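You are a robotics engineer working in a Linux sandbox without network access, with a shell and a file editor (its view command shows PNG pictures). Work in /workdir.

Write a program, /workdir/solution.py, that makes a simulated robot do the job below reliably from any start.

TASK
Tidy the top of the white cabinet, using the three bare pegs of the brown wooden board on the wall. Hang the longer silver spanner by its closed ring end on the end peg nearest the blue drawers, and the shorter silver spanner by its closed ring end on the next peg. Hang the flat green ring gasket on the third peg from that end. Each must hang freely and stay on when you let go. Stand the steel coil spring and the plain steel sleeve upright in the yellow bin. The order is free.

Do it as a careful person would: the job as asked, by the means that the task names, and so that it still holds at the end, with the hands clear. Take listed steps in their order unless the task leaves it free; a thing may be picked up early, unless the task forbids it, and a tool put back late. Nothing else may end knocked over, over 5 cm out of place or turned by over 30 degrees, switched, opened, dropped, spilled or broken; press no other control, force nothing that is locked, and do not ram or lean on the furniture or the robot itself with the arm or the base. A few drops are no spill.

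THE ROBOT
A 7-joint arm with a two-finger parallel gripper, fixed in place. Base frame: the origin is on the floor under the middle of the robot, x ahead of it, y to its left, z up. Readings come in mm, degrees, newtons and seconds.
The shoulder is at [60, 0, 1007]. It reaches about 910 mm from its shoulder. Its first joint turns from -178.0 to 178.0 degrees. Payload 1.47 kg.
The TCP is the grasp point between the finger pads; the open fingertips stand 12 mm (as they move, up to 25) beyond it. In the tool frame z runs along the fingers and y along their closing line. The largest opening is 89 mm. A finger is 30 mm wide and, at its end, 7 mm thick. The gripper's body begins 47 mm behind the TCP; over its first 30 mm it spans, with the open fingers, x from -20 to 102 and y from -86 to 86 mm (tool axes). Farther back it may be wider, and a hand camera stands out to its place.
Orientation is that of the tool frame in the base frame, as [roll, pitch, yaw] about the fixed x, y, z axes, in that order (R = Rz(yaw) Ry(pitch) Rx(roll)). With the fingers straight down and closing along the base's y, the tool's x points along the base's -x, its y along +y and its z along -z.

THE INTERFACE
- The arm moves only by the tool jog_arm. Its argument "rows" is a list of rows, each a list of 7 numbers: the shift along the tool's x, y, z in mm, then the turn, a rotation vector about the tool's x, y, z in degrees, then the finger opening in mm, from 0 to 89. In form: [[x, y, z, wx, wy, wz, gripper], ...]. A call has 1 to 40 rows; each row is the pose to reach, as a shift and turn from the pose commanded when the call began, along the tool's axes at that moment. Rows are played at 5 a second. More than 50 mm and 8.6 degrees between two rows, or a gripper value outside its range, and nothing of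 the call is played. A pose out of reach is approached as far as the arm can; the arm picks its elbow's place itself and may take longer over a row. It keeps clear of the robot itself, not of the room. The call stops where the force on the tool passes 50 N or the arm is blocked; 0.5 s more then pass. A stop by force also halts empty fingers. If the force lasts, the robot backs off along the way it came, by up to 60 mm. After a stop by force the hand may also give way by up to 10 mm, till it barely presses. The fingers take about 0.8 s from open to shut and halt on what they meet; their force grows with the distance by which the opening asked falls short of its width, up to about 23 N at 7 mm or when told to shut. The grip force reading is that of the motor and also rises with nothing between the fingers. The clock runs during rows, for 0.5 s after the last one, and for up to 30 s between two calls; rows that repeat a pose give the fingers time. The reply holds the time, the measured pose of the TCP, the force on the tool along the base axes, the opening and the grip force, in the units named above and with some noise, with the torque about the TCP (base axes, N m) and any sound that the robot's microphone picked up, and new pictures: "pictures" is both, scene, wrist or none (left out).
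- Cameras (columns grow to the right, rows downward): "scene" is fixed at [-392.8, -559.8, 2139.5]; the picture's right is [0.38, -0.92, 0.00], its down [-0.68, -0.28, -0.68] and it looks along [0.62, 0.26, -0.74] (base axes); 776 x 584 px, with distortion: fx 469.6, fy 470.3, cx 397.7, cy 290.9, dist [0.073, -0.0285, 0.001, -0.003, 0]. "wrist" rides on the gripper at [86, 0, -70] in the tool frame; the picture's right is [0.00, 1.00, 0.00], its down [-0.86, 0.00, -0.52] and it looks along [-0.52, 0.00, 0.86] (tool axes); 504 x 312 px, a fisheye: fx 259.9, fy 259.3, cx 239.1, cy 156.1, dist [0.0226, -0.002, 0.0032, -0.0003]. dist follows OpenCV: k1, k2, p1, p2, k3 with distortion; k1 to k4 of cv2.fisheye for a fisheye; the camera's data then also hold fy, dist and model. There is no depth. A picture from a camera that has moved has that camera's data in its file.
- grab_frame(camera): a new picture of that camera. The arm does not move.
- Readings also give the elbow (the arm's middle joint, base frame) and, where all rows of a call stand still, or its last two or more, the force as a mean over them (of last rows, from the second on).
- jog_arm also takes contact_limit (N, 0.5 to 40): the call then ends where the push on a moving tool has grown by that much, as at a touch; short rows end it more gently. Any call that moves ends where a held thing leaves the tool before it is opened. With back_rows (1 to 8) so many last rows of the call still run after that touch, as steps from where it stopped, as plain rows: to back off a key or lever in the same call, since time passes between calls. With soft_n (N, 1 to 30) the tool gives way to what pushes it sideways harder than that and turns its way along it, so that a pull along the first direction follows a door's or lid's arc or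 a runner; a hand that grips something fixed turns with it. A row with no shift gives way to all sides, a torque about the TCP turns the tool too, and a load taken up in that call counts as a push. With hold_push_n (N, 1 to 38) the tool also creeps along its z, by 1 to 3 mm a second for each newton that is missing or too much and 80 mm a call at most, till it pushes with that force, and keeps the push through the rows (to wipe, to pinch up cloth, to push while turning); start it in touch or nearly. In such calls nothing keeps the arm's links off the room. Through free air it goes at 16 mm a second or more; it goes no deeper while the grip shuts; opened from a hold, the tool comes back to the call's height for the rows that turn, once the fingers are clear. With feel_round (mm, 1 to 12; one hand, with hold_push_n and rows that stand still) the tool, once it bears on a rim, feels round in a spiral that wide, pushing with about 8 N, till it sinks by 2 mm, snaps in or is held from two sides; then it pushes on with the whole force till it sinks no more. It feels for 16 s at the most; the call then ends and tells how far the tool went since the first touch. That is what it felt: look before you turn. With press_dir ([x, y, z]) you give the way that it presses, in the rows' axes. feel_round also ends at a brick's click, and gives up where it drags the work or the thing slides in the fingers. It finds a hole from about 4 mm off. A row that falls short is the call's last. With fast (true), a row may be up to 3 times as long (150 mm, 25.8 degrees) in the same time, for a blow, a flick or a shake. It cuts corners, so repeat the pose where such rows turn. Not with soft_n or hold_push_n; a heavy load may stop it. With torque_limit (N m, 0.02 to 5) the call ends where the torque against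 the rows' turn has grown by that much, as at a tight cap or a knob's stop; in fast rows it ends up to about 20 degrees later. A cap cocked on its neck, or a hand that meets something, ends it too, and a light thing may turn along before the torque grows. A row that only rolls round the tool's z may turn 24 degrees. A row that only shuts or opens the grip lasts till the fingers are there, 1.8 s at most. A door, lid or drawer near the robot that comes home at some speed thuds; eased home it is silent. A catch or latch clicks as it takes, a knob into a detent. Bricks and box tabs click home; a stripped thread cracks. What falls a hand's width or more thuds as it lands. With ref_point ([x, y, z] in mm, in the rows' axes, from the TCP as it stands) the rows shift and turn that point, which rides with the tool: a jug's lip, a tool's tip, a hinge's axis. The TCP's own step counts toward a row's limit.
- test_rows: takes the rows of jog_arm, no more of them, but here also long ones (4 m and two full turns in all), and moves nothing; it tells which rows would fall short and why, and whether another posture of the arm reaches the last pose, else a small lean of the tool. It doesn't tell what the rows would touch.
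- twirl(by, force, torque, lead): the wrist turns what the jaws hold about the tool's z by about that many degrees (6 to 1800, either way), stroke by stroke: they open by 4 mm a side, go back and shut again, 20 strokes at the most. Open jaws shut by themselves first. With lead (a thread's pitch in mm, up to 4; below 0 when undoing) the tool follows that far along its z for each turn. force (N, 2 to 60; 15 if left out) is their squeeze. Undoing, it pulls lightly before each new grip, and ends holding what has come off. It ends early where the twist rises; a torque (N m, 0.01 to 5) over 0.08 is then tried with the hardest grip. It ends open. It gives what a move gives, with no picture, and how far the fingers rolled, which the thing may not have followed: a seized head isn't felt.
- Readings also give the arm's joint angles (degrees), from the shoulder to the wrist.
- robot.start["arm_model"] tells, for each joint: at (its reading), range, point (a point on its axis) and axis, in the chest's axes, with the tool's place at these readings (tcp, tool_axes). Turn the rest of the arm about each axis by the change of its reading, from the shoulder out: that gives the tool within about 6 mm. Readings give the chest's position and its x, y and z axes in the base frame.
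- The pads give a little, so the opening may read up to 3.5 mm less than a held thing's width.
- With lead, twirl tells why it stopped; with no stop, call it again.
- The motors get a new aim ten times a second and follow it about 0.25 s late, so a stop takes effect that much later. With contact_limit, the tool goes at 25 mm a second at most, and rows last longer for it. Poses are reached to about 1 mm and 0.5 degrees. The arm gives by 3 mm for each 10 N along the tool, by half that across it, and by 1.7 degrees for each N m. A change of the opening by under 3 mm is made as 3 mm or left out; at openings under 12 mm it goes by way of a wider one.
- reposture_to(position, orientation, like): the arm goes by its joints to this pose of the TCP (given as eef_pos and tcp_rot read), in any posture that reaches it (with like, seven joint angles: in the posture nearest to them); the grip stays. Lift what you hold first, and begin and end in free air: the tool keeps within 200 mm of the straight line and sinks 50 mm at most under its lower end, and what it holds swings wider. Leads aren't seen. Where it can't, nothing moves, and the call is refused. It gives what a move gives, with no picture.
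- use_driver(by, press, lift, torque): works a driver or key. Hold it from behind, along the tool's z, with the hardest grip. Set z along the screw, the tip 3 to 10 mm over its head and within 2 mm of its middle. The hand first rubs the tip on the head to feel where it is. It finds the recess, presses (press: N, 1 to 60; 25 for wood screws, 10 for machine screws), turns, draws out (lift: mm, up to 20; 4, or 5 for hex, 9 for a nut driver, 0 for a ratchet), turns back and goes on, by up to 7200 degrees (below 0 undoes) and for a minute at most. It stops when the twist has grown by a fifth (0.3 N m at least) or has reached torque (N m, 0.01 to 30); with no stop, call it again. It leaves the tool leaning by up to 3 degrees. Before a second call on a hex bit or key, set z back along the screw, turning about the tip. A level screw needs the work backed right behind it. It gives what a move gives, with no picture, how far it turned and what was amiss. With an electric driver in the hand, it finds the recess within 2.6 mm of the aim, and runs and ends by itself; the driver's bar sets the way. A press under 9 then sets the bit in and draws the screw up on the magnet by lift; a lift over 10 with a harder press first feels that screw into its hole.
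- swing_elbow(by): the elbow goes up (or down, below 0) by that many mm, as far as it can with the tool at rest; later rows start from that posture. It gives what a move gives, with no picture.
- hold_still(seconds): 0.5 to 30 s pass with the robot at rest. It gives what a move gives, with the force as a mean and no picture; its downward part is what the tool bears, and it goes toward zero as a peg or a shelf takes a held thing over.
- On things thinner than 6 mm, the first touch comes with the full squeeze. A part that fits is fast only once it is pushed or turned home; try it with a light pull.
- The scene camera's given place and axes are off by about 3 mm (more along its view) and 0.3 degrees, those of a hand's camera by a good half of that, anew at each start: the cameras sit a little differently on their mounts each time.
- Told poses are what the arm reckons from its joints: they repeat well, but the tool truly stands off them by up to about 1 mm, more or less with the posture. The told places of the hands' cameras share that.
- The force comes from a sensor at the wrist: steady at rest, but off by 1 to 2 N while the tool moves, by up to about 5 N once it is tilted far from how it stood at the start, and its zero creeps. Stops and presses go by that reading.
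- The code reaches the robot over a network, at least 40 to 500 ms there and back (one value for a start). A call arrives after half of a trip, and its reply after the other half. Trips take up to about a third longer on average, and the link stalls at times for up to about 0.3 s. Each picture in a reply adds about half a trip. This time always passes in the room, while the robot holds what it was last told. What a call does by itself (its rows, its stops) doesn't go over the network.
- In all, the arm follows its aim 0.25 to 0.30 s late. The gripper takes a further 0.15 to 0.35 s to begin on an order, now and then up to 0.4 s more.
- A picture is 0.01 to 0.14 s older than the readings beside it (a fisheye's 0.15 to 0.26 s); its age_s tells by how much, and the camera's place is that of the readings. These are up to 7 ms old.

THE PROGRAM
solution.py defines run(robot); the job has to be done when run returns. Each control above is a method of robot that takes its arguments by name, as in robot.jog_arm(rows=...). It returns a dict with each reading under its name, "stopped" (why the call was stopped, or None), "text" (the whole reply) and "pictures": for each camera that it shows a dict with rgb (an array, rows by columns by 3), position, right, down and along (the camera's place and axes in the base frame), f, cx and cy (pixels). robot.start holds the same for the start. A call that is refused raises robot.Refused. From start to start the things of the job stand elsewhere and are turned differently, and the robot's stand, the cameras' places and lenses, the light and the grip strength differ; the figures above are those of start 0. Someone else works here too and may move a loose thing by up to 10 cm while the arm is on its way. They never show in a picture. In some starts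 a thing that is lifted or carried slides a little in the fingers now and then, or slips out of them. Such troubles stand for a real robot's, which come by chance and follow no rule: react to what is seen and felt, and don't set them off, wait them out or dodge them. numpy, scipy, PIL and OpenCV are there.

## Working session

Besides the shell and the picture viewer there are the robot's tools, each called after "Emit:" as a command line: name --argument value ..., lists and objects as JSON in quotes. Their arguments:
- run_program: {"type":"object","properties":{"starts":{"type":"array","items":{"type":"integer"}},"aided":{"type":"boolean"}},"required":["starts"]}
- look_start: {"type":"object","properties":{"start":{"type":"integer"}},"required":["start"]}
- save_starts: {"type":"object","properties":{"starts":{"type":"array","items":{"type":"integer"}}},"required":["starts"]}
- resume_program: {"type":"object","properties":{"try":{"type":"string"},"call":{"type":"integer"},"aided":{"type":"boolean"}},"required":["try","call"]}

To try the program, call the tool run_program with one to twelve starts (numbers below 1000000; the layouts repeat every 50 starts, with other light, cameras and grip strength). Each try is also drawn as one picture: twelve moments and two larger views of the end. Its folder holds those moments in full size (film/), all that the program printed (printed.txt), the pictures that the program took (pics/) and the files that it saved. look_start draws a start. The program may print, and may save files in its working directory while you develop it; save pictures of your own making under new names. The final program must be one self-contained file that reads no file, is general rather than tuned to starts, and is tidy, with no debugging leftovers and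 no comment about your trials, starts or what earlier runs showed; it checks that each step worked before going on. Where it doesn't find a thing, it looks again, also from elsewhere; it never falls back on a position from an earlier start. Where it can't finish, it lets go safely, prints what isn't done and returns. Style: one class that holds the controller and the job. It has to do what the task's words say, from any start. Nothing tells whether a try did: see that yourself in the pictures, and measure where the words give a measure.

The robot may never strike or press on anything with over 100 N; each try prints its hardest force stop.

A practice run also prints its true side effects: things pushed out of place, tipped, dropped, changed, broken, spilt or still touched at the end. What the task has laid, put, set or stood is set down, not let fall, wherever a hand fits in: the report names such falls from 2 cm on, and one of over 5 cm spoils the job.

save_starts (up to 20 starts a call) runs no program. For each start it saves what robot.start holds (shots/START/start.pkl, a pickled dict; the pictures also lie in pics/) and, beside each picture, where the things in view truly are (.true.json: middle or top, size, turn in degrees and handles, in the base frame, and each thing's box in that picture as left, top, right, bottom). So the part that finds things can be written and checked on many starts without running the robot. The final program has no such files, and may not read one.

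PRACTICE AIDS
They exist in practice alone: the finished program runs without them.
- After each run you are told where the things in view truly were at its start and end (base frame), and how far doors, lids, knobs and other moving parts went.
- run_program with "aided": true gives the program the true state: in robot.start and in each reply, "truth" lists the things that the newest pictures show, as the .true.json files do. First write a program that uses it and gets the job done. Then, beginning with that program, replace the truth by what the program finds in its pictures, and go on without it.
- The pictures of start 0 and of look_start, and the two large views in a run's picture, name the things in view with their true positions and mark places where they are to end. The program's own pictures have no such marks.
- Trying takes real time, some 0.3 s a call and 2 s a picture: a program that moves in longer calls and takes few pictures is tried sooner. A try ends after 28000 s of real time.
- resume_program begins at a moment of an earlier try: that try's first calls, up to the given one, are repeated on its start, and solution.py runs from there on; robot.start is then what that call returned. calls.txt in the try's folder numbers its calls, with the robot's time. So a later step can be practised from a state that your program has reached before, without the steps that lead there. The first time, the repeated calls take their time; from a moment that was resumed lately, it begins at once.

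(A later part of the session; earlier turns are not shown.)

```bash
cd /workdir; python3 - <<'E'
import json,glob,collections,pickle,numpy as np
d={}
for i in range(30):
    T={}
    for c in ('scene','wrist'):
        for th in json.load(open(f'shots/{i}/pics/000_{c}.true.json'))['things']: T[th['name']]=th
    p=T['seal ring board sixth peg']
    a=np.radians(p['yaw']); n=np.array([np.cos(a),np.sin(a)]); u=np.array([-n[1],n[0]]); o=np.array(p['top'][:2])
    f=lambda q:np.round([(np.array(q[:2])-o)@u,-(np.array(q[:2])-o)@n,q[2]]).astype(int).tolist()
    for k,th in T.items():
        if 'drawer' in k: d[k]=(f(th['centre']),f(th['handles'][0]))
        if 'peg' in k: d[k]=f(th['top'])
        if k=='o-ring': d[k]=f(th['centre'])
    s=pickle.load(open(f'shots/{i}/start.pkl','rb'))
    print(i,s['eef_pos'],s['tcp_rot'],s['joint angles'],s['elbow'],f(s['eef_pos']),s['pictures']['wrist']['f'],s['pictures']['wrist']['cx'],s['pictures']['scene']['model'],s['pictures']['scene']['f'])
for k,v in d.items(): print(k,v)
E
```

```text
0 [326.9, 8.3, 1229.5] [180.0, 0.0, -180.0] [77.6, -46.1, -31.9, 98.0, -26.3, 120.5, -139.8] [47.9, -182.0, 1241.9] [-300, -307, 1230] 259.9 239.1 radial 469.6
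1 [325.3, -28.7, 1229.6] [-180.0, 0.0, -180.0] [-34.7, -32.6, 15.3, 100.2, 8.7, 111.2, 161.4] [-26.9, 77.0, 1281.0] [-325, -384, 1230] 259.9 239.1 radial 637.9
2 [428.6, 62.6, 1229.2] [-179.9, -0.1, -180.0] [103.9, -36.6, -53.0, 82.7, -32.4, 117.3, -139.1] [137.0, -135.0, 1261.1] [-216, -347, 1229] 259.9 239.1 radial 637.0
3 [326.0, 22.7, 1229.4] [180.0, 0.0, -180.0] [78.1, -45.0, -31.6, 98.2, -25.1, 119.7, -138.4] [51.0, -177.0, 1246.1] [-199, -521, 1229] 259.9 239.1 radial 543.4
4 [326.9, -5.4, 1229.3] [180.0, 0.0, -180.0] [77.2, -47.2, -32.2, 97.9, -27.3, 121.5, -141.1] [45.8, -186.0, 1238.9] [-48, -399, 1229] 259.9 239.1 radial 698.3
5 [424.9, 82.3, 1229.1] [180.0, 0.0, 180.0] [105.2, -35.3, -53.2, 82.9, -31.1, 116.4, -137.3] [138.0, -128.0, 1264.1] [-50, -512, 1229] 259.9 239.1 radial 448.3
6 [325.0, 31.9, 1229.6] [180.0, 0.0, 180.0] [78.4, -44.3, -31.2, 98.4, -24.5, 119.1, -137.6] [51.9, -175.1, 1247.9] [-200, -512, 1230] 259.9 239.1 radial 544.7
7 [327.0, -0.5, 1229.4] [180.0, 0.0, 180.0] [77.3, -46.8, -32.1, 97.9, -26.9, 121.2, -140.6] [47.1, -184.9, 1240.1] [-294, -413, 1229] 259.9 239.1 radial 607.3
8 [326.5, 13.4, 1229.7] [180.0, 0.0, -180.0] [77.7, -45.7, -31.7, 98.1, -25.9, 120.2, -139.4] [49.0, -179.9, 1243.8] [-304, -404, 1230] 259.9 239.1 radial 461.5
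9 [326.0, 20.3, 1229.3] [180.0, 0.0, 180.0] [78.0, -45.2, -31.6, 98.3, -25.3, 119.8, -138.7] [50.1, -178.1, 1245.1] [-309, -399, 1229] 259.9 239.1 radial 543.4
10 [326.1, 17.3, 1228.9] [180.0, -0.2, -180.0] [78.0, -45.4, -31.8, 98.2, -25.5, 120.1, -138.9] [49.9, -179.1, 1243.8] [-249, -477, 1229] 259.9 239.1 radial 491.2
11 [326.1, 16.5, 1229.3] [-179.9, 0.0, -179.9] [77.9, -45.5, -31.7, 98.2, -25.7, 120.1, -139.1] [50.0, -179.0, 1243.9] [-306, -402, 1229] 259.9 239.1 radial 779.8
12 [326.1, -23.1, 1229.3] [179.9, 0.0, 180.0] [49.2, -38.2, -26.5, 99.4, -17.6, 114.6, -159.7] [-16.9, -123.9, 1266.1] [-329, -380, 1229] 259.9 239.1 radial 656.0
13 [430.4, 51.5, 1229.6] [180.0, 0.0, -180.0] [103.1, -37.4, -52.8, 82.6, -33.2, 117.8, -140.1] [135.1, -139.0, 1259.0] [-95, -492, 1230] 259.9 239.1 radial 571.6
14 [327.0, 1.9, 1229.3] [-180.0, 0.0, 180.0] [77.4, -46.7, -32.1, 98.0, -26.7, 121.0, -140.4] [47.1, -183.9, 1239.9] [-245, -261, 1229] 259.9 239.1 radial 609.1
15 [319.9, -59.0, 1229.9] [180.0, 0.0, 179.9] [-95.9, -49.3, 32.5, 97.3, 29.3, 123.5, 123.9] [108.0, 190.0, 1231.1] [-257, -310, 1230] 259.9 239.1 radial 464.8
16 [325.7, 28.6, 1229.7] [179.9, 0.1, -180.0] [59.7, -38.0, -26.3, 99.5, -17.4, 114.4, -149.0] [8.1, -135.9, 1267.1] [-149, -665, 1230] 259.9 239.1 radial 779.8
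17 [326.6, 17.5, 1229.7] [179.9, 0.1, -180.0] [77.8, -45.4, -31.6, 98.2, -25.6, 119.9, -139.0] [49.7, -179.0, 1244.9] [-206, -401, 1230] 259.9 239.1 radial 451.1
18 [326.5, -21.3, 1229.4] [179.9, 0.0, 179.9] [49.5, -38.2, -26.5, 99.5, -17.6, 114.5, -159.4] [-15.8, -125.0, 1266.1] [-229, -378, 1229] 259.9 239.1 radial 466.4
19 [326.7, -14.4, 1229.5] [-179.9, 0.0, -180.0] [88.6, -53.4, -32.5, 96.5, -32.9, 127.3, -133.6] [83.1, -208.9, 1217.1] [-148, -708, 1230] 259.9 239.1 radial 520.7
20 [325.5, 30.2, 1229.7] [-180.0, 0.0, -180.0] [78.3, -44.4, -31.2, 98.4, -24.6, 119.2, -137.7] [52.0, -175.1, 1248.1] [-200, -514, 1230] 259.9 239.1 radial 461.5
21 [326.9, -10.1, 1229.6] [179.9, 0.0, -179.9] [77.1, -47.6, -32.3, 97.8, -27.6, 121.8, -141.5] [46.2, -187.9, 1236.9] [-148, -504, 1230] 259.9 239.1 radial 532.6
22 [320.1, -59.7, 1229.7] [180.0, 0.0, 180.0] [-95.9, -49.3, 32.5, 97.3, 29.2, 123.4, 123.8] [107.8, 188.9, 1231.9] [-257, -360, 1230] 259.9 239.1 radial 674.4
23 [326.7, 10.1, 1229.5] [179.9, 0.0, 180.0] [77.7, -46.0, -31.8, 98.1, -26.1, 120.4, -139.6] [49.1, -182.2, 1243.0] [-302, -406, 1230] 259.9 239.1 radial 699.8
24 [326.4, 19.8, 1229.2] [-180.0, 0.0, 180.0] [77.9, -45.2, -31.6, 98.3, -25.4, 119.8, -138.8] [50.1, -178.0, 1245.0] [-199, -524, 1229] 259.9 239.1 radial 540.2
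25 [429.8, 56.6, 1229.2] [-180.0, 0.0, -180.0] [103.5, -37.1, -52.9, 82.6, -32.9, 117.6, -139.7] [135.9, -136.8, 1260.0] [-211, -350, 1229] 259.9 239.1 radial 519.2
26 [326.3, 18.9, 1229.3] [180.0, 0.0, -180.0] [77.9, -45.3, -31.6, 98.2, -25.4, 119.9, -138.8] [50.0, -179.1, 1245.0] [-308, -400, 1229] 259.9 239.1 radial 506.4
27 [311.4, 89.1, 1229.4] [-180.0, 0.0, 180.0] [52.8, -33.4, -17.6, 100.2, -10.3, 111.6, -145.9] [0.9, -104.7, 1279.1] [-368, -261, 1229] 259.9 239.1 radial 533.2
28 [427.5, 69.5, 1229.3] [180.0, 0.0, -180.0] [104.3, -36.2, -53.0, 82.8, -32.0, 117.0, -138.5] [136.9, -133.0, 1262.1] [-98, -474, 1229] 259.9 239.1 radial 527.9
29 [326.6, 9.5, 1229.5] [180.0, 0.0, -179.9] [77.6, -46.0, -31.9, 98.1, -26.1, 120.5, -139.7] [49.0, -182.1, 1243.0] [-148, -484, 1230] 259.9 239.1 radial 505.9
seal ring board sixth peg [0, 0, 1404]
seal ring board fifth peg [-130, 0, 1404]
seal ring board fourth peg [-260, 0, 1404]
o-ring [-651, 1, 1379]
o-ring drawer bank number thirty-one drawer ([208, -506, 1251], [106, -506, 1249])
o-ring drawer bank number twenty-five drawer ([208, -506, 1346], [106, -506, 1344])
o-ring drawer bank number thirty-two drawer ([208, -661, 1251], [106, -661, 1249])
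o-ring drawer bank number twenty-six drawer ([208, -661, 1346], [106, -661, 1344])
o-ring drawer bank number nineteen drawer ([208, -506, 1441], [106, -506, 1439])
o-ring drawer bank number thirteen drawer ([208, -506, 1536], [106, -506, 1534])
o-ring drawer bank number twenty drawer ([208, -661, 1441], [106, -661, 1439])
o-ring drawer bank number thirty-three drawer ([208, -816, 1251], [106, -816, 1249])
o-ring drawer bank number twenty-seven drawer ([208, -816, 1346], [106, -816, 1344])
```

```bash
cd /workdir; python3 -c "
import pickle, cv2, numpy as np
ims=[]
for i in range(12):
    s=pickle.load(open(f'shots/{i}/start.pkl','rb'))
    im=s['pictures']['wrist']['rgb'][:,:,::-1].copy()
    cv2.putText(im,str(i),(10,30),0,1,(0,255,255),2)
    ims.append(im)
cv2.imwrite(f'/tmp/w.png',np.vstack([np.hstack(ims[k:k+3]) for k in range(0,12,3)]))
s=pickle.load(open(f'shots/6/start.pkl','rb'))
im=s['pictures']['scene']['rgb'][:,:,::-1]
cv2.imwrite('/tmp/z.png',np.vstack([cv2.resize(im[280:584,300:776],None,fx=3,fy=3,interpolation=cv2.INTER_CUBIC),cv2.resize(im[20:170,0:476],None,fx=3,fy=3,interpolation=cv2.INTER_CUBIC)]))
"
```

```text
(no output)
```

View /tmp/w.png

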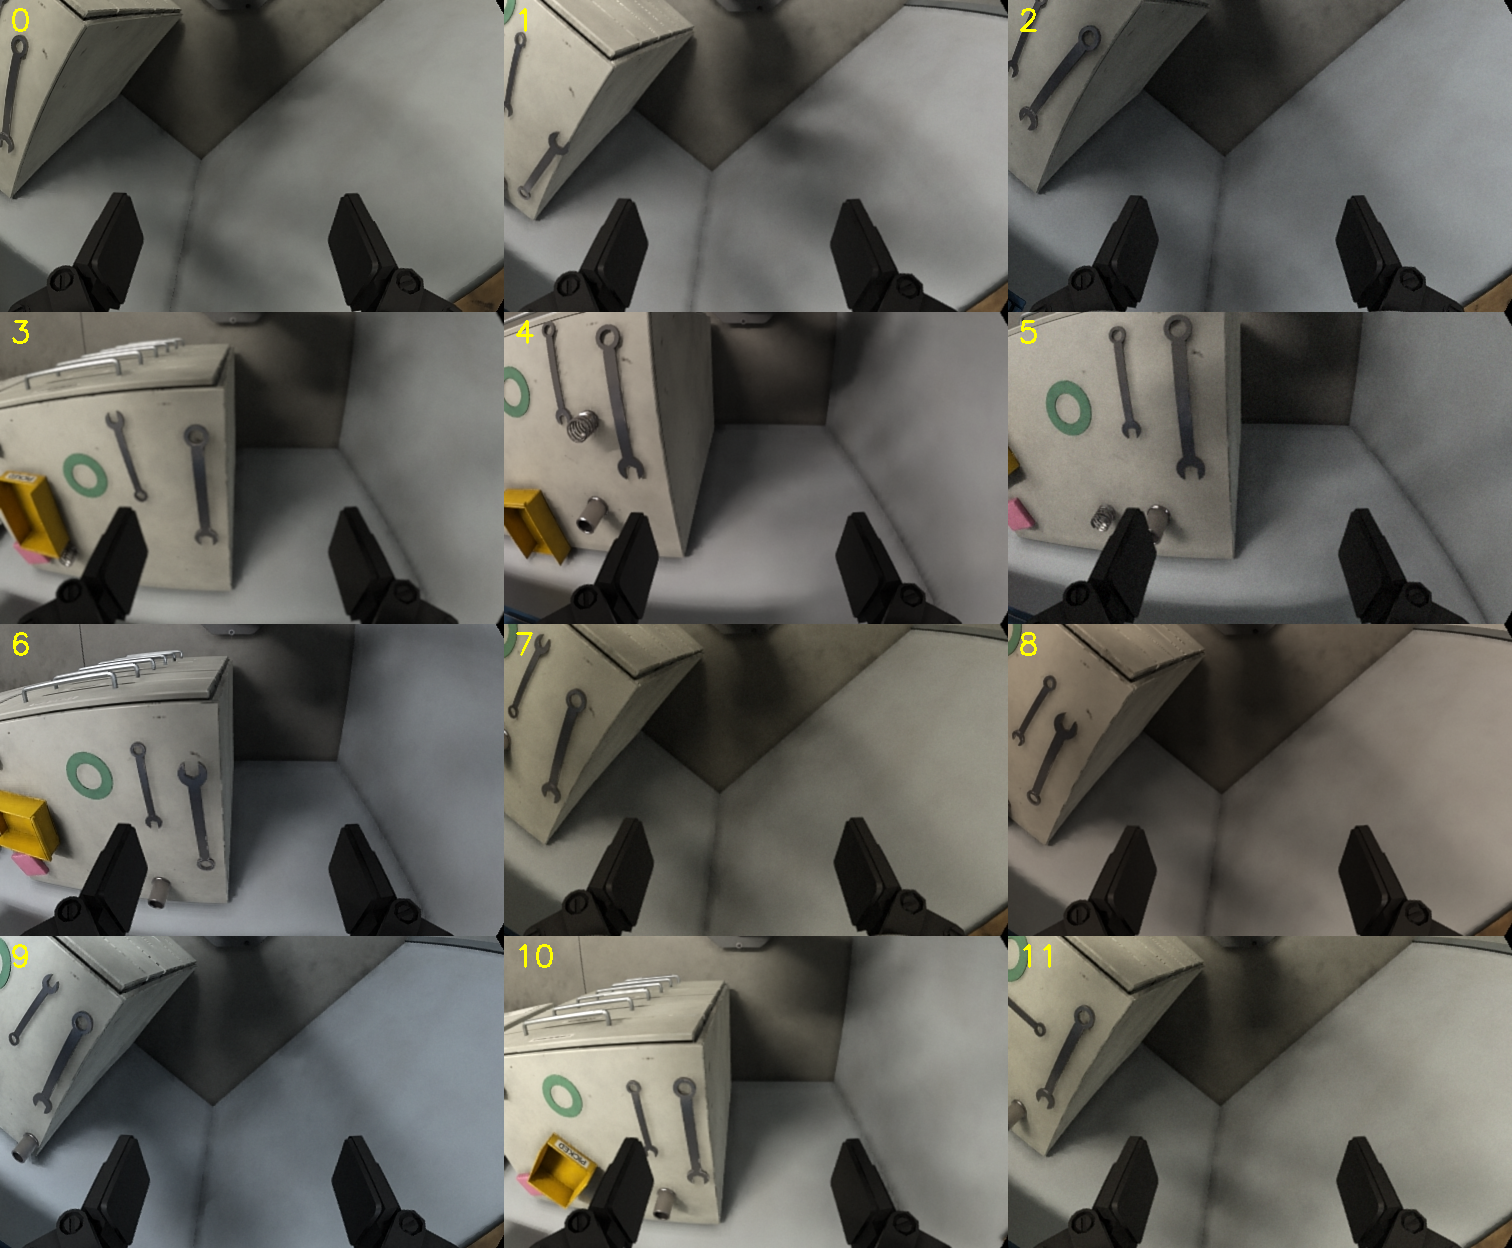

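View /tmp/z.png

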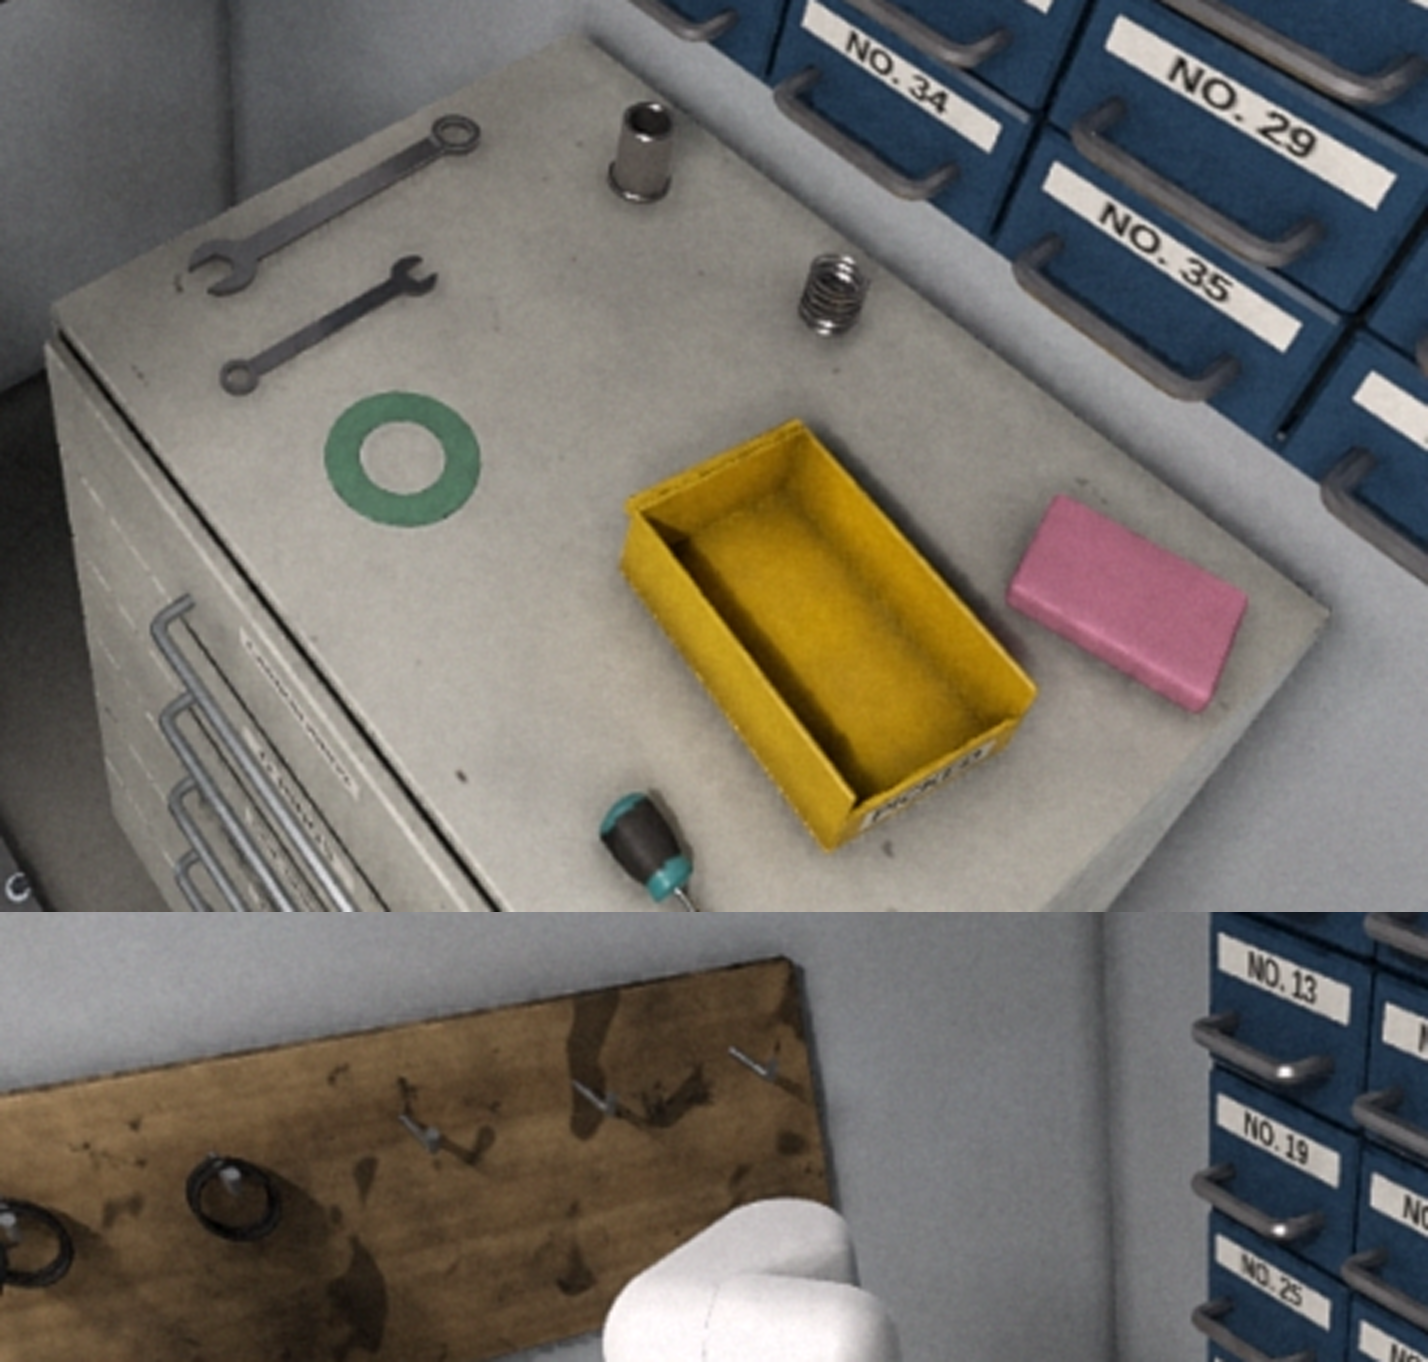

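```bash
cd /workdir; mkdir -p dev; cat > dev/lib.py <<'E'
import numpy as np, cv2, pickle
from scipy.spatial.transform import Rotation as Rot
def unit(v): v=np.asarray(v,float); return v/np.linalg.norm(v)
def rot(axis,deg): return Rot.from_rotvec(unit(axis)*np.radians(deg)).as_matrix()
def pose_of(r): return np.array(r['eef_pos'],float), Rot.from_euler('xyz',r['tcp_rot'],degrees=True).as_matrix()
def frame(z,xh):
    z=unit(z); x=unit(np.asarray(xh,float)-np.dot(xh,z)*z); return np.column_stack([x,np.cross(z,x),z])
def project(c,P):
    P=np.asarray(P,float); sh=P.shape[:-1]; P=P.reshape(-1,3)
    Q=(P-c['position'])@np.column_stack([c['right'],c['down'],c['along']])
    k=c['dist']
    if c['model']=='fisheye':
        r=np.hypot(Q[:,0],Q[:,1])+1e-9; t=np.arctan2(r,Q[:,2]); t2=t*t
        s=t*(1+t2*(k[0]+t2*(k[1]+t2*(k[2]+t2*k[3]))))/r
        x,y=Q[:,0]*s,Q[:,1]*s
    else:
        a,b=Q[:,0]/Q[:,2],Q[:,1]/Q[:,2]; r2=a*a+b*b; g=1+r2*(k[0]+r2*(k[1]+r2*k[4]))
        x=a*g+2*k[2]*a*b+k[3]*(r2+2*a*a); y=b*g+k[2]*(r2+2*b*b)+2*k[3]*a*b
    return np.stack([c['cx']+c['f']*x,c['cy']+c['fy']*y],-1).reshape(sh+(2,))
def rays(c,uv):
    uv=np.asarray(uv,float).reshape(-1,1,2); K=np.array([[c['f'],0,c['cx']],[0,c['fy'],c['cy']],[0,0,1.]])
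    if c['model']=='fisheye': n=cv2.fisheye.undistortPoints(uv,K,np.asarray(c['dist'],float))
    else: n=cv2.undistortPoints(uv,K,np.asarray(c['dist'],float))
    n=n.reshape(-1,2); d=np.column_stack([n,np.ones(len(n))])@np.array([c['right'],c['down'],c['along']])
    return d/np.linalg.norm(d,axis=1,keepdims=True)
def onplane(c,uv,p0,n):
    d=rays(c,uv); t=(np.dot(p0,n)-np.dot(c['position'],n))/(d@n); return c['position']+d*t[:,None]
class Arm:
    def __init__(s,start):
        m=start['arm_model']; s.at=np.array(m['at']); s.rng=np.array(m['range']); C=np.array(start['chest position'])
        s.pt=np.array(m['point'])+C; s.ax=np.array([unit(a) for a in m['axis']]); s.tcp=np.array(m['tcp'])+C; s.R=np.array(m['tool_axes']).T
    def fk(s,q):
        R=np.eye(3); t=np.zeros(3); P=[];A=[];Rs=[]
        for i in range(7):
            P.append(R@s.pt[i]+t); A.append(R@s.ax[i])
            r=Rot.from_rotvec(s.ax[i]*np.radians(q[i]-s.at[i])).as_matrix()
            t=t+R@(s.pt[i]-r@s.pt[i]); R=R@r; Rs.append((R,t))
        return R@s.tcp+t,R@s.R,np.array(P),np.array(A)
    def ik(s,p,R,q0,n=100):
        q=np.array(q0,float)
        for _ in range(n):
            t,Rt,P,A=s.fk(q); e=np.r_[p-t,200*Rot.from_matrix(R@Rt.T).as_rotvec()]
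            if np.linalg.norm(e)<0.05: break
            J=np.vstack([np.cross(A,t-P).T,200*A.T])
            dq=np.degrees(J.T@np.linalg.solve(J@J.T+100*np.eye(6),e)); dq*=min(1,15/np.abs(dq).max())
            q=np.clip(q+dq,s.rng[:,0]+3,s.rng[:,1]-3)
        return q,np.linalg.norm(e)
class Ctl:
    def __init__(s,robot):
        s.robot=robot; s.r=robot.start; s.grip=s.r['gripper_width']; s.log=[]; s.arm=Arm(robot.start) if 'arm_model' in robot.start else None
    def keep(s,r,tag):
        s.r=r; s.log.append((tag,r))
        print(tag,'t',r.get('time'),'pos',r['eef_pos'],'rot',r['tcp_rot'],'q',r['joint angles'],'el',r['elbow'],'F',r['force'],'T',r['wrist_torque'],'w',r['gripper_width'],r['finger_force'],'STOP' if r['stopped'] else '',r['stopped'] or '')
        return r
    def rows(s,p,R,grip=None,step=45,turn=8):
        p0,R0=pose_of(s.r); R=R0 if R is None else R
        d=R0.T@(np.asarray(p,float)-p0); w=np.degrees(Rot.from_matrix(R0.T@R).as_rotvec())
        n=int(max(1,np.ceil(np.linalg.norm(d)/step),np.ceil(np.linalg.norm(w)/turn)))
        if grip is not None: s.grip=grip
        return [[*(d*k/n),*(w*k/n),min(89,s.grip)] for k in range(1,n+1)]
    def go(s,p,R=None,grip=None,tag='go',pictures=None,step=45,turn=8,hold=0,**kw):
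        rows=s.rows(p,R,grip,step,turn); rows+= [rows[-1]]*hold
        rows=[[float(v) for v in r] for r in rows]
        if pictures: kw['pictures']=pictures
        return s.keep(s.robot.jog_arm(rows=rows,**kw),tag)
    def repost(s,p,R,like=None,tag='repost'):
        kw={} if like is None else {'like':[float(v) for v in like]}
        return s.keep(s.robot.reposture_to(position=[float(v) for v in p],orientation=Rot.from_matrix(R).as_euler('xyz',degrees=True).tolist(),**kw),tag)
    def save(s,name='log.pkl'): pickle.dump(s.log,open(name,'wb'))
def room_of(truth):
    th=truth['things'] if isinstance(truth,dict) else truth
    p=[t for t in th if 'sixth peg' in t['name']][0]
    a=np.radians(p['yaw']); n=np.array([np.cos(a),np.sin(a),0]); u=np.array([-n[1],n[0],0])
    return np.array([*p['top'][:2],0.]),np.column_stack([u,-n,[0,0,1]])
E
cat > solution.py <<'E'
import sys, os
sys.path.insert(0,'/workdir/dev')
print(os.getcwd(), os.path.exists('/workdir/dev/lib.py'), os.listdir('.'))
from lib import *
def run(robot):
    c=Ctl(robot)
    print(type(robot.start['truth']), [m for m in dir(robot) if not m.startswith('__')])
    O,W=room_of(robot.start['truth'])
    P=lambda x,y,z:O+W@np.array([x,y,z],float)
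    F=lambda z,x:W@frame(z,x)
    try:
        R=F([0,1,0],[0,0,1]); p=P(-130,-200,1330)
        q,e=c.arm.ik(p,R,[45,-20,0,90,0,20,0]); print(q,e)
        print(robot.test_rows(rows=[[float(v) for v in r] for r in c.rows(p,R)])['text'])
        r=c.repost(p,R,q); print(r['text'])
        r=c.go(p,R,pictures='both'); print(r['text'])
        c.go(P(0,-100,1330),R,pictures='both')
        c.go(P(-65,-80,1330),R,pictures='wrist')
        c.go(P(-130,-70,1330),R,pictures='wrist')
        c.go(P(-195,-80,1390),R,pictures='wrist')
        c.go(P(-260,-100,1330),R,pictures='both')
        c.go(P(-200,-90,1400),F([1,1,0],[0,0,1]),pictures='both')
        c.go(P(-260,-200,1330),R)
        # gripper seen from the scene camera
        cam=robot.start['pictures']['scene']
        tgt=cam['position']+cam['along']*620
        print(tgt)
        zz=unit(np.cross(cam['along'],[0,0,1]))
        R1=frame(zz,-cam['down'])
        p1=tgt+zz*100
        q,e=c.arm.ik(p1,R1,c.r['joint angles']); print(q,e)
        c.go(p1,R1,pictures='both')
        c.go(p1,R1@rot([0,0,1],90),pictures='scene')
        c.go(p1,None,grip=45,pictures='both',hold=3)
        c.go(p1,None,grip=15,pictures='both',hold=3)
        c.go(p1,None,grip=0,pictures='both',hold=3)
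        c.go(P(-200,-700,1200),F([1,0,-1],[0,0,1]),grip=89,pictures='both')
        c.go(P(-100,-750,1130),F([1,0,-1],[0,0,1]),grip=89,pictures='both')
        c.go(P(-100,-950,1130),F([1,0,-1],[0,0,1]),grip=89,pictures='both')
        c.go(P(-50,-950,1100),F([2,0,-1],[0,0,1]),grip=89,pictures='both')
        c.go(P(-50,-700,1100),F([2,0,-1],[0,0,1]),grip=89,pictures='both')
    finally:
        c.save()
E
```

```text
(no output)
```

Emit:
run_program --starts '[3]' --aided true

```text
start 3: the program crashed; ended at 1 s after 2 calls; force stops 0; side effects: none; picture: runs/003_start3/film.png
truly, at the start (base frame, mm): twenty-two millimeter ring spanner middle [543.0, -49.0, 903.0], turned 0.0 degrees; seal ring board sixth peg top [525.0, 544.0, 1404.0], turned -90.0 degrees; fourteen millimeter ring spanner middle [465.0, -184.0, 903.0], turned -174.0 degrees; seal ring board fifth peg top [395.0, 544.0, 1404.0], turned -90.0 degrees; ring gasket middle [504.0, -297.0, 901.0], turned 141.0 degrees; seal ring board fourth peg top [265.0, 544.0, 1404.0], turned -90.0 degrees; seal spring middle [748.0, -441.0, 925.0], turned 8.0 degrees; yellow parts bin middle [600.0, -486.0, 935.0], turned -96.0 degrees; sleeve for shrinking middle [765.0, -331.0, 935.0], turned -68.0 degrees; o-ring drawer bank number thirty-one drawer middle [733.0, 38.0, 1251.0], slid to 0.0 (shut 0.0, open 158.0); o-ring drawer bank number twenty-five drawer middle [733.0, 38.0, 1346.0], slid to 0.0 (shut 0.0, open 158.0); o-ring drawer bank number thirty-two drawer middle [733.0, -117.0, 1251.0], slid to 0.0 (shut 0.0, open 158.0); o-ring drawer bank number twenty-six drawer middle [733.0, -117.0, 1346.0], slid to 0.0 (shut 0.0, open 158.0)
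truly, at the end (base frame, mm): twenty-two millimeter ring spanner middle [543.0, -49.0, 903.0], turned 0.0 degrees; seal ring board sixth peg top [525.0, 544.0, 1404.0], turned -90.0 degrees; fourteen millimeter ring spanner middle [465.0, -184.0, 903.0], turned -174.0 degrees; seal ring board fifth peg top [395.0, 544.0, 1404.0], turned -90.0 degrees; ring gasket middle [504.0, -297.0, 901.0], turned 141.0 degrees; seal ring board fourth peg top [265.0, 544.0, 1404.0], turned -90.0 degrees; seal spring middle [748.0, -441.0, 925.0], turned 8.0 degrees; yellow parts bin middle [600.0, -486.0, 935.0], turned -96.0 degrees; sleeve for shrinking middle [765.0, -331.0, 935.0], turned -68.0 degrees; o-ring drawer bank number thirty-one drawer middle [733.0, 38.0, 1251.0], slid to 0.0 (shut 0.0, open 158.0); o-ring drawer bank number twenty-five drawer middle [733.0, 38.0, 1346.0], slid to 0.0 (shut 0.0, open 158.0); o-ring drawer bank number thirty-two drawer middle [733.0, -117.0, 1251.0], slid to 0.0 (shut 0.0, open 158.0); o-ring drawer bank number twenty-six drawer middle [733.0, -117.0, 1346.0], slid to 0.0 (shut 0.0, open 158.0)
truly, parts that move: o-ring drawer bank number thirty-one drawer slides from 0 (shut) to 158 (open) mm: 0 at the start, 0 to 0 on the way, 0 at the end; o-ring drawer bank number twenty-five drawer slides from 0 (shut) to 158 (open) mm: 0 at the start, 0 to 0 on the way, 0 at the end; o-ring drawer bank number thirty-two drawer slides from 0 (shut) to 158 (open) mm: 0 at the start, 0 to 0 on the way, 0 at the end; o-ring drawer bank number twenty-six drawer slides from 0 (shut) to 158 (open) mm: 0 at the start, 0 to 0 on the way, 0 at the end
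/workdir/runs/003_start3 True ['.link', 'solution.py', 'printed.txt', 'pics']
<class 'list'> ['Refused', '_answer', '_n', 'start']
[110.61760234 -58.40660887 -49.10980665 126.00072502  25.0538383
  19.31615827 -64.36645302] 0.004803645475973491
every row is in reach
Traceback (most recent call last):
  File "solution.py", line 15, in run
    r=c.repost(p,R,q); print(r['text'])
  File "/workdir/dev/lib.py", line 68, in repost
    return s.keep(s.robot.reposture_to(position=[float(v) for v in p],orientation=Rot.from_matrix(R).as_euler('xyz',degrees=True).tolist(),**kw),tag)
                  ~~~~~~~~~~~~~~~~~~~~^^^^^^^^^^^^^^^^^^^^^^^^^^^^^^^^^^^^^^^^^^^^^^^^^^^^^^^^^^^^^^^^^^^^^^^^^^^^^^^^^^^^^^^^^^^^^^^^^^^^^^^^^^
Refused: it found no way there; nothing moved
```

```bash
cd /workdir; python3 - <<'E'
s=open('solution.py').read()
s=s.replace("        r=c.repost(p,R,q); print(r['text'])\n","")
s=s.replace("print(os.getcwd(), os.path.exists('/workdir/dev/lib.py'), os.listdir('.'))\n","")
open('solution.py','w').write(s)
E
```

```text
(no output)
```

Emit:
run_program --starts '[3]' --aided true

```text
start 3: the program ran to its end; ended at 49 s after 19 calls; force stops 0; side effects: none; picture: runs/004_start3/film.png
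truly, at the start (base frame, mm): twenty-two millimeter ring spanner middle [543.0, -49.0, 903.0], turned 0.0 degrees; seal ring board sixth peg top [525.0, 544.0, 1404.0], turned -90.0 degrees; fourteen millimeter ring spanner middle [465.0, -184.0, 903.0], turned -174.0 degrees; seal ring board fifth peg top [395.0, 544.0, 1404.0], turned -90.0 degrees; ring gasket middle [504.0, -297.0, 901.0], turned 141.0 degrees; seal ring board fourth peg top [265.0, 544.0, 1404.0], turned -90.0 degrees; seal spring middle [748.0, -441.0, 925.0], turned 8.0 degrees; yellow parts bin middle [600.0, -486.0, 935.0], turned -96.0 degrees; sleeve for shrinking middle [765.0, -331.0, 935.0], turned -68.0 degrees; o-ring drawer bank number thirty-one drawer middle [733.0, 38.0, 1251.0], slid to 0.0 (shut 0.0, open 158.0); o-ring drawer bank number twenty-five drawer middle [733.0, 38.0, 1346.0], slid to 0.0 (shut 0.0, open 158.0); o-ring drawer bank number thirty-two drawer middle [733.0, -117.0, 1251.0], slid to 0.0 (shut 0.0, open 158.0); o-ring drawer bank number twenty-six drawer middle [733.0, -117.0, 1346.0], slid to 0.0 (shut 0.0, open 158.0)
truly, at the end (base frame, mm): twenty-two millimeter ring spanner middle [543.0, -49.0, 903.0], turned 0.0 degrees; seal ring board sixth peg top [525.0, 544.0, 1404.0], turned -90.0 degrees; fourteen millimeter ring spanner middle [465.0, -184.0, 903.0], turned -174.0 degrees; seal ring board fifth peg top [395.0, 544.0, 1404.0], turned -90.0 degrees; ring gasket middle [504.0, -297.0, 901.0], turned 141.0 degrees; seal ring board fourth peg top [265.0, 544.0, 1404.0], turned -90.0 degrees; seal spring middle [748.0, -441.0, 925.0], turned 8.0 degrees; yellow parts bin middle [600.0, -486.0, 935.0], turned -96.0 degrees; sleeve for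 shrinking middle [765.0, -331.0, 935.0], turned -68.0 degrees; o-ring drawer bank number thirty-two drawer middle [733.0, -117.0, 1251.0], slid to 0.0 (shut 0.0, open 158.0); o-ring drawer bank number thirty-three drawer middle [733.0, -272.0, 1251.0], slid to 0.0 (shut 0.0, open 158.0); carbon seal ring middle [394.0, -158.0, 769.0], turned 170.0 degrees; o-ring drawer bank number thirty-one drawer middle [733.0, 38.0, 1251.0], slid to 0.0 (shut 0.0, open 158.0); o-ring drawer bank number twenty-six drawer middle [733.0, -117.0, 1346.0], slid to 0.0 (shut 0.0, open 158.0); seal parts cabinet carbon rings drawer middle [519.0, -350.0, 794.0], slid to 0.0 (shut 0.0, open 396.0); o-ring drawer bank number twenty-seven drawer middle [733.0, -272.0, 1346.0], slid to 0.0 (shut 0.0, open 158.0)
truly, parts that move: o-ring drawer bank number thirty-one drawer slides from 0 (shut) to 158 (open) mm: 0 at the start, 0 to 0 on the way, 0 at the end; o-ring drawer bank number twenty-five drawer slides from 0 (shut) to 158 (open) mm: 0 at the start, 0 to 0 on the way, 0 at the end; o-ring drawer bank number thirty-two drawer slides from 0 (shut) to 158 (open) mm: 0 at the start, 0 to 0 on the way, 0 at the end; o-ring drawer bank number twenty-six drawer slides from 0 (shut) to 158 (open) mm: 0 at the start, 0 to 0 on the way, 0 at the end; o-ring drawer bank number nineteen drawer slides from 0 (shut) to 158 (open) mm: 0 at the start, 0 to 0 on the way, 0 at the end; o-ring drawer bank number twenty drawer slides from 0 (shut) to 158 (open) mm: 0 at the start, 0 to 0 on the way, 0 at the end; o-ring drawer bank number thirteen drawer slides from 0 (shut) to 158 (open) mm: 0 at the start, 0 to 0 on the way, 0 at the end; o-ring drawer bank number fourteen drawer slides from 0 (shut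) to 158 (open) mm: 0 at the start, 0 to 0 on the way, 0 at the end
 17.7 pos [325.5, 454.9, 1400.3] rot [131.5, -89.9, 93.8] q [102.4, -10.6, -15.7, 95.3, 92.8, -41.6, -97.7] el [75.1, -0.9, 1304.2] F [-2.7, 0.5, -0.8] T [0.09, -0.1, -0.34] w 88.8 0.0  
go t 20.2 pos [264.1, 344.0, 1330.0] rot [70.4, -89.6, -160.4] q [139.1, -69.7, -28.3, 118.6, 115.7, -38.3, -154.4] el [271.9, -150.1, 1152.0] F [-2.5, 0.8, 0.1] T [-0.02, 0.0, -0.37] w 88.8 0.0  
[ 270.312 -220.982 1533.212]
[  61.94401884  -30.03971875  -29.55032937   63.41533288   90.00988018
  -72.23986871 -172.        ] 79.3076200953254
go t 23.4 pos [310.8, -24.9, 1448.9] rot [119.8, -55.8, 75.9] q [93.0, -43.6, -3.9, 79.5, 106.7, -94.8, -175.6] el [72.1, -164.0, 1254.8] F [-2.2, -0.2, -1.0] T [0.03, -0.26, -0.04] w 88.8 0.0  
go t 27.2 pos [341.7, -290.5, 1532.0] rot [-90.0, -49.8, -133.6] q [66.7, -31.6, -29.0, 63.5, 85.5, -75.1, -104.6] el [38.0, -114.9, 1280.9] F [-2.0, -0.6, -0.6] T [-0.06, -0.09, 0.26] w 88.8 0.0  
go t 29.7 pos [342.4, -289.4, 1533.3] rot [-89.9, -49.9, -133.7] q [66.8, -31.4, -29.1, 63.2, 85.6, -75.1, -104.7] el [39.0, -114.1, 1280.9] F [-2.0, -0.6, -0.7] T [-0.08, -0.1, 0.27] w 45.2 0.0  
go t 32.5 pos [343.2, -290.2, 1533.1] rot [-89.9, -49.9, -133.7] q [66.9, -31.3, -29.4, 63.1, 85.6, -74.9, -104.8] el [39.0, -114.1, 1280.9] F [-2.0, -0.5, -0.3] T [-0.04, -0.06, 0.27] w 15.2 0.0  
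go t 35.2 pos [343.2, -290.2, 1533.1] rot [-89.9, -49.9, -133.7] q [66.9, -31.3, -29.4, 63.1, 85.6, -74.9, -104.8] el [39.0, -114.1, 1280.9] F [-2.0, -0.5, -0.4] T [-0.05, -0.06, 0.27] w 0.0 21.2  
go t 38.8 pos [323.2, -156.1, 1199.9] rot [-179.8, -45.0, 0.1] q [64.0, -65.0, -26.2, 114.8, 127.2, -85.1, -151.6] el [-27.2, -230.9, 1173.0] F [-1.3, -0.1, -0.8] T [0.02, -0.23, 0.01] w 88.8 0.0  
go t 41.6 pos [424.1, -206.6, 1130.3] rot [179.6, -44.8, -0.1] q [71.3, -65.3, -45.4, 114.1, 115.7, -73.6, -155.4] el [15.2, -250.0, 1163.1] F [-1.0, -0.2, -0.8] T [0.01, -0.21, 0.02] w 88.8 0.0  
go t 43.8 pos [425.4, -344.4, 1128.8] rot [-179.8, -45.0, -0.7] q [88.6, -82.3, -39.9, 89.2, 96.1, -94.8, -175.4] el [87.0, -286.0, 1085.9] F [-1.0, -0.1, -0.9] T [0.0, -0.21, 0.01] w 88.8 0.0  
go t 45.3 pos [430.9, -349.1, 1126.3] rot [180.0, -47.1, -0.7] q [89.7, -85.0, -38.0, 90.2, 93.1, -94.8, -175.5] el [91.0, -288.0, 1073.8] F [-1.3, -0.2, -1.2] T [0.01, -0.27, 0.02] w 88.8 0.0  
go t 48.5 pos [475.3, -157.3, 1099.9] rot [-179.7, -63.6, -0.1] q [77.8, -83.0, -44.2, 139.6, 85.2, -67.2, -130.8] el [35.2, -288.1, 1079.9] F [-1.7, 0.1, -0.7] T [-0.01, -0.24, -0.01] w 88.8 0.1
```

```bash
ls /workdir/runs/*
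```

```text
/workdir/runs/003_start3:
calls.txt
film
film.png
log.pkl
pics
printed.txt
solution.py

/workdir/runs/004_start3:
calls.txt
film
film.png
log.pkl
pics
printed.txt
solution.py
```

```bash
cd /workdir/runs/004_start3; cat printed.txt | cut -c1-260; cat calls.txt; ls pics film
```

```text
<class 'list'> ['Refused', '_answer', '_n', 'start']
[110.61760234 -58.40660887 -49.10980665 126.00072502  25.0538383
  19.31615827 -64.36645302] 0.004803645475973491
every row is in reach
go t 4.3 pos [395.2, 344.0, 1329.8] rot [17.5, -90.0, -107.4] q [78.6, -34.8, -37.5, 120.8, 71.9, 43.2, -92.9] el [65.0, -136.8, 1270.8] F [-2.0, 1.4, 0.2] T [-0.03, 0.0, -0.31] w 88.8 0.0  
time: 4.3
eef_pos: [395.2, 344.0, 1329.8]
tcp_rot: [17.5, -90.0, -107.4]
force: [-2.0, 1.4, 0.2]
wrist_torque: [-0.03, 0.0, -0.31]
gripper_width: 88.8
finger_force: 0.0
joint angles: [78.6, -34.8, -37.5, 120.8, 71.9, 43.2, -92.9]
elbow: [65.0, -136.8, 1270.8]
joints allow a turn about the tool's z of: [270.0, -170.0]
chest position: [-0.0, -0.0, 1007.0]
chest axes: [[1.0, 0.0, 0.0], [0.0, 1.0, 0.0], [0.0, 0.0, 1.0]]
go t 7.3 pos [524.9, 442.6, 1330.3] rot [-47.8, -89.8, -42.2] q [82.7, 14.3, -66.8, 88.7, 104.5, 74.5, -94.3] el [120.1, 86.0, 1286.2] F [-2.4, 1.4, 0.1] T [-0.02, 0.0, -0.36] w 88.8 0.0  
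go t 9.9 pos [461.5, 465.1, 1330.0] rot [-59.8, -90.0, -30.3] q [98.8, -4.0, -62.0, 98.2, 91.1, 52.9, -97.9] el [105.0, 10.9, 1301.0] F [-2.4, 1.5, 0.0] T [0.0, 0.0, -0.35] w 88.8 0.1  
go t 11.6 pos [394.3, 473.9, 1329.6] rot [111.4, -90.0, 158.5] q [101.6, -18.7, -48.1, 107.8, 83.4, 34.0, -98.8] el [110.1, -52.0, 1296.0] F [-2.2, 1.5, 0.3] T [-0.04, 0.0, -0.32] w 88.8 0.2  
go t 13.3 pos [329.9, 464.2, 1389.7] rot [-33.8, -90.0, -56.2] q [95.0, -25.3, -32.0, 109.2, 71.2, 25.1, -83.8] el [95.0, -82.0, 1291.1] F [-2.2, 1.4, 0.0] T [0.0, 0.0, -0.34] w 88.8 0.0  
go t 15.0 pos [264.9, 443.1, 1329.8] rot [39.2, -90.0, -129.3] q [98.4, -37.8, -24.7, 126.2, 80.5, 11.3, -95.5] el [102.8, -136.9, 1268.1] F [-2.3, 1.7, 0.2] T [-0.01, 0.0, -0.33] w 88.8 0.1  
go t 17.7 pos [325.5, 454.9, 1400.3] rot [131.5, -89.9, 93.8] q [102.4, -10.6, -15.7, 95.3, 92.8, -41.6, -97.7] el [75.1, -0.9, 1304.2] F [-2.7, 0.5, -0.8] T [0.09, -0.1, -0.34] w 88.8 0.0  
go t 20.2 pos [264.1, 344.0, 1330.0] rot [70.4, -89.6, -160.4] q [139.1, -69.7, -28.3, 118.6, 115.7, -38.3, -154.4] el [271.9, -150.1, 1152.0] F [-2.5, 0.8, 0.1] T [-0.02, 0.0, -0.37] w 88.8 0.0  
[ 270.312 -220.982 1533.212]
[  61.94401884  -30.03971875  -29.55032937   63.41533288   90.00988018
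  -72.23986871 -172.        ] 79.3076200953254
go t 23.4 pos [310.8, -24.9, 1448.9] rot [119.8, -55.8, 75.9] q [93.0, -43.6, -3.9, 79.5, 106.7, -94.8, -175.6] el [72.1, -164.0, 1254.8] F [-2.2, -0.2, -1.0] T [0.03, -0.26, -0.04] w 88.8 0.0  
go t 27.2 pos [341.7, -290.5, 1532.0] rot [-90.0, -49.8, -133.6] q [66.7, -31.6, -29.0, 63.5, 85.5, -75.1, -104.6] el [38.0, -114.9, 1280.9] F [-2.0, -0.6, -0.6] T [-0.06, -0.09, 0.26] w 88.8 0.0  
go t 29.7 pos [342.4, -289.4, 1533.3] rot [-89.9, -49.9, -133.7] q [66.8, -31.4, -29.1, 63.2, 85.6, -75.1, -104.7] el [39.0, -114.1, 1280.9] F [-2.0, -0.6, -0.7] T [-0.08, -0.1, 0.27] w 45.2 0.0  
go t 32.5 pos [343.2, -290.2, 1533.1] rot [-89.9, -49.9, -133.7] q [66.9, -31.3, -29.4, 63.1, 85.6, -74.9, -104.8] el [39.0, -114.1, 1280.9] F [-2.0, -0.5, -0.3] T [-0.04, -0.06, 0.27] w 15.2 0.0  
go t 35.2 pos [343.2, -290.2, 1533.1] rot [-89.9, -49.9, -133.7] q [66.9, -31.3, -29.4, 63.1, 85.6, -74.9, -104.8] el [39.0, -114.1, 1280.9] F [-2.0, -0.5, -0.4] T [-0.05, -0.06, 0.27] w 0.0 21.2  
go t 38.8 pos [323.2, -156.1, 1199.9] rot [-179.8, -45.0, 0.1] q [64.0, -65.0, -26.2, 114.8, 127.2, -85.1, -151.6] el [-27.2, -230.9, 1173.0] F [-1.3, -0.1, -0.8] T [0.02, -0.23, 0.01] w 88.8 0.0  
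go t 41.6 pos [424.1, -206.6, 1130.3] rot [179.6, -44.8, -0.1] q [71.3, -65.3, -45.4, 114.1, 115.7, -73.6, -155.4] el [15.2, -250.0, 1163.1] F [-1.0, -0.2, -0.8] T [0.01, -0.21, 0.02] w 88.8 0.0  
go t 43.8 pos [425.4, -344.4, 1128.8] rot [-179.8, -45.0, -0.7] q [88.6, -82.3, -39.9, 89.2, 96.1, -94.8, -175.4] el [87.0, -286.0, 1085.9] F [-1.0, -0.1, -0.9] T [0.0, -0.21, 0.01] w 88.8 0.0  
go t 45.3 pos [430.9, -349.1, 1126.3] rot [180.0, -47.1, -0.7] q [89.7, -85.0, -38.0, 90.2, 93.1, -94.8, -175.5] el [91.0, -288.0, 1073.8] F [-1.3, -0.2, -1.2] T [0.01, -0.27, 0.02] w 88.8 0.0  
go t 48.5 pos [475.3, -157.3, 1099.9] rot [-179.7, -63.6, -0.1] q [77.8, -83.0, -44.2, 139.6, 85.2, -67.2, -130.8] el [35.2, -288.1, 1079.9] F [-1.7, 0.1, -0.7] T [-0.01, -0.24, -0.01] w 88.8 0.1  
1 0.2 s test_rows
2 4.3 s jog_arm
3 7.3 s jog_arm
4 9.9 s jog_arm
5 11.6 s jog_arm
6 13.3 s jog_arm
7 15.0 s jog_arm
8 17.7 s jog_arm
9 20.2 s jog_arm
10 23.4 s jog_arm
11 27.2 s jog_arm
12 29.7 s jog_arm
13 32.5 s jog_arm
14 35.2 s jog_arm
15 38.8 s jog_arm
16 41.6 s jog_arm
17 43.8 s jog_arm
18 45.3 s jog_arm
19 48.5 s jog_arm
film:
00_0s.png
01_4s.png
02_13s.png
03_15s.png
04_23s.png
05_27s.png
06_32s.png
07_35s.png
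08_42s.png
09_44s.png
10_48s.png
11_49s.png

pics:
000_scene.json
000_scene.png
000_wrist.json
000_wrist.png
002_scene.json
002_scene.png
002_wrist.json
002_wrist.png
003_scene.json
003_scene.png
003_wrist.json
003_wrist.png
004_wrist.json
004_wrist.png
005_wrist.json
005_wrist.png
006_wrist.json
006_wrist.png
008_scene.json
008_scene.png
008_wrist.json
008_wrist.png
009_scene.json
009_scene.png
009_wrist.json
009_wrist.png
011_scene.json
011_scene.png
011_wrist.json
011_wrist.png
012_scene.json
012_scene.png
013_scene.json
013_scene.png
013_wrist.json
013_wrist.png
014_scene.json
014_scene.png
014_wrist.json
014_wrist.png
015_scene.json
015_scene.png
015_wrist.json
015_wrist.png
016_scene.json
016_scene.png
016_wrist.json
016_wrist.png
017_scene.json
017_scene.png
017_wrist.json
017_wrist.png
018_scene.json
018_scene.png
018_wrist.json
018_wrist.png
019_scene.json
019_scene.png
019_wrist.json
019_wrist.png
020_scene.json
020_scene.png
020_wrist.json
020_wrist.png
```

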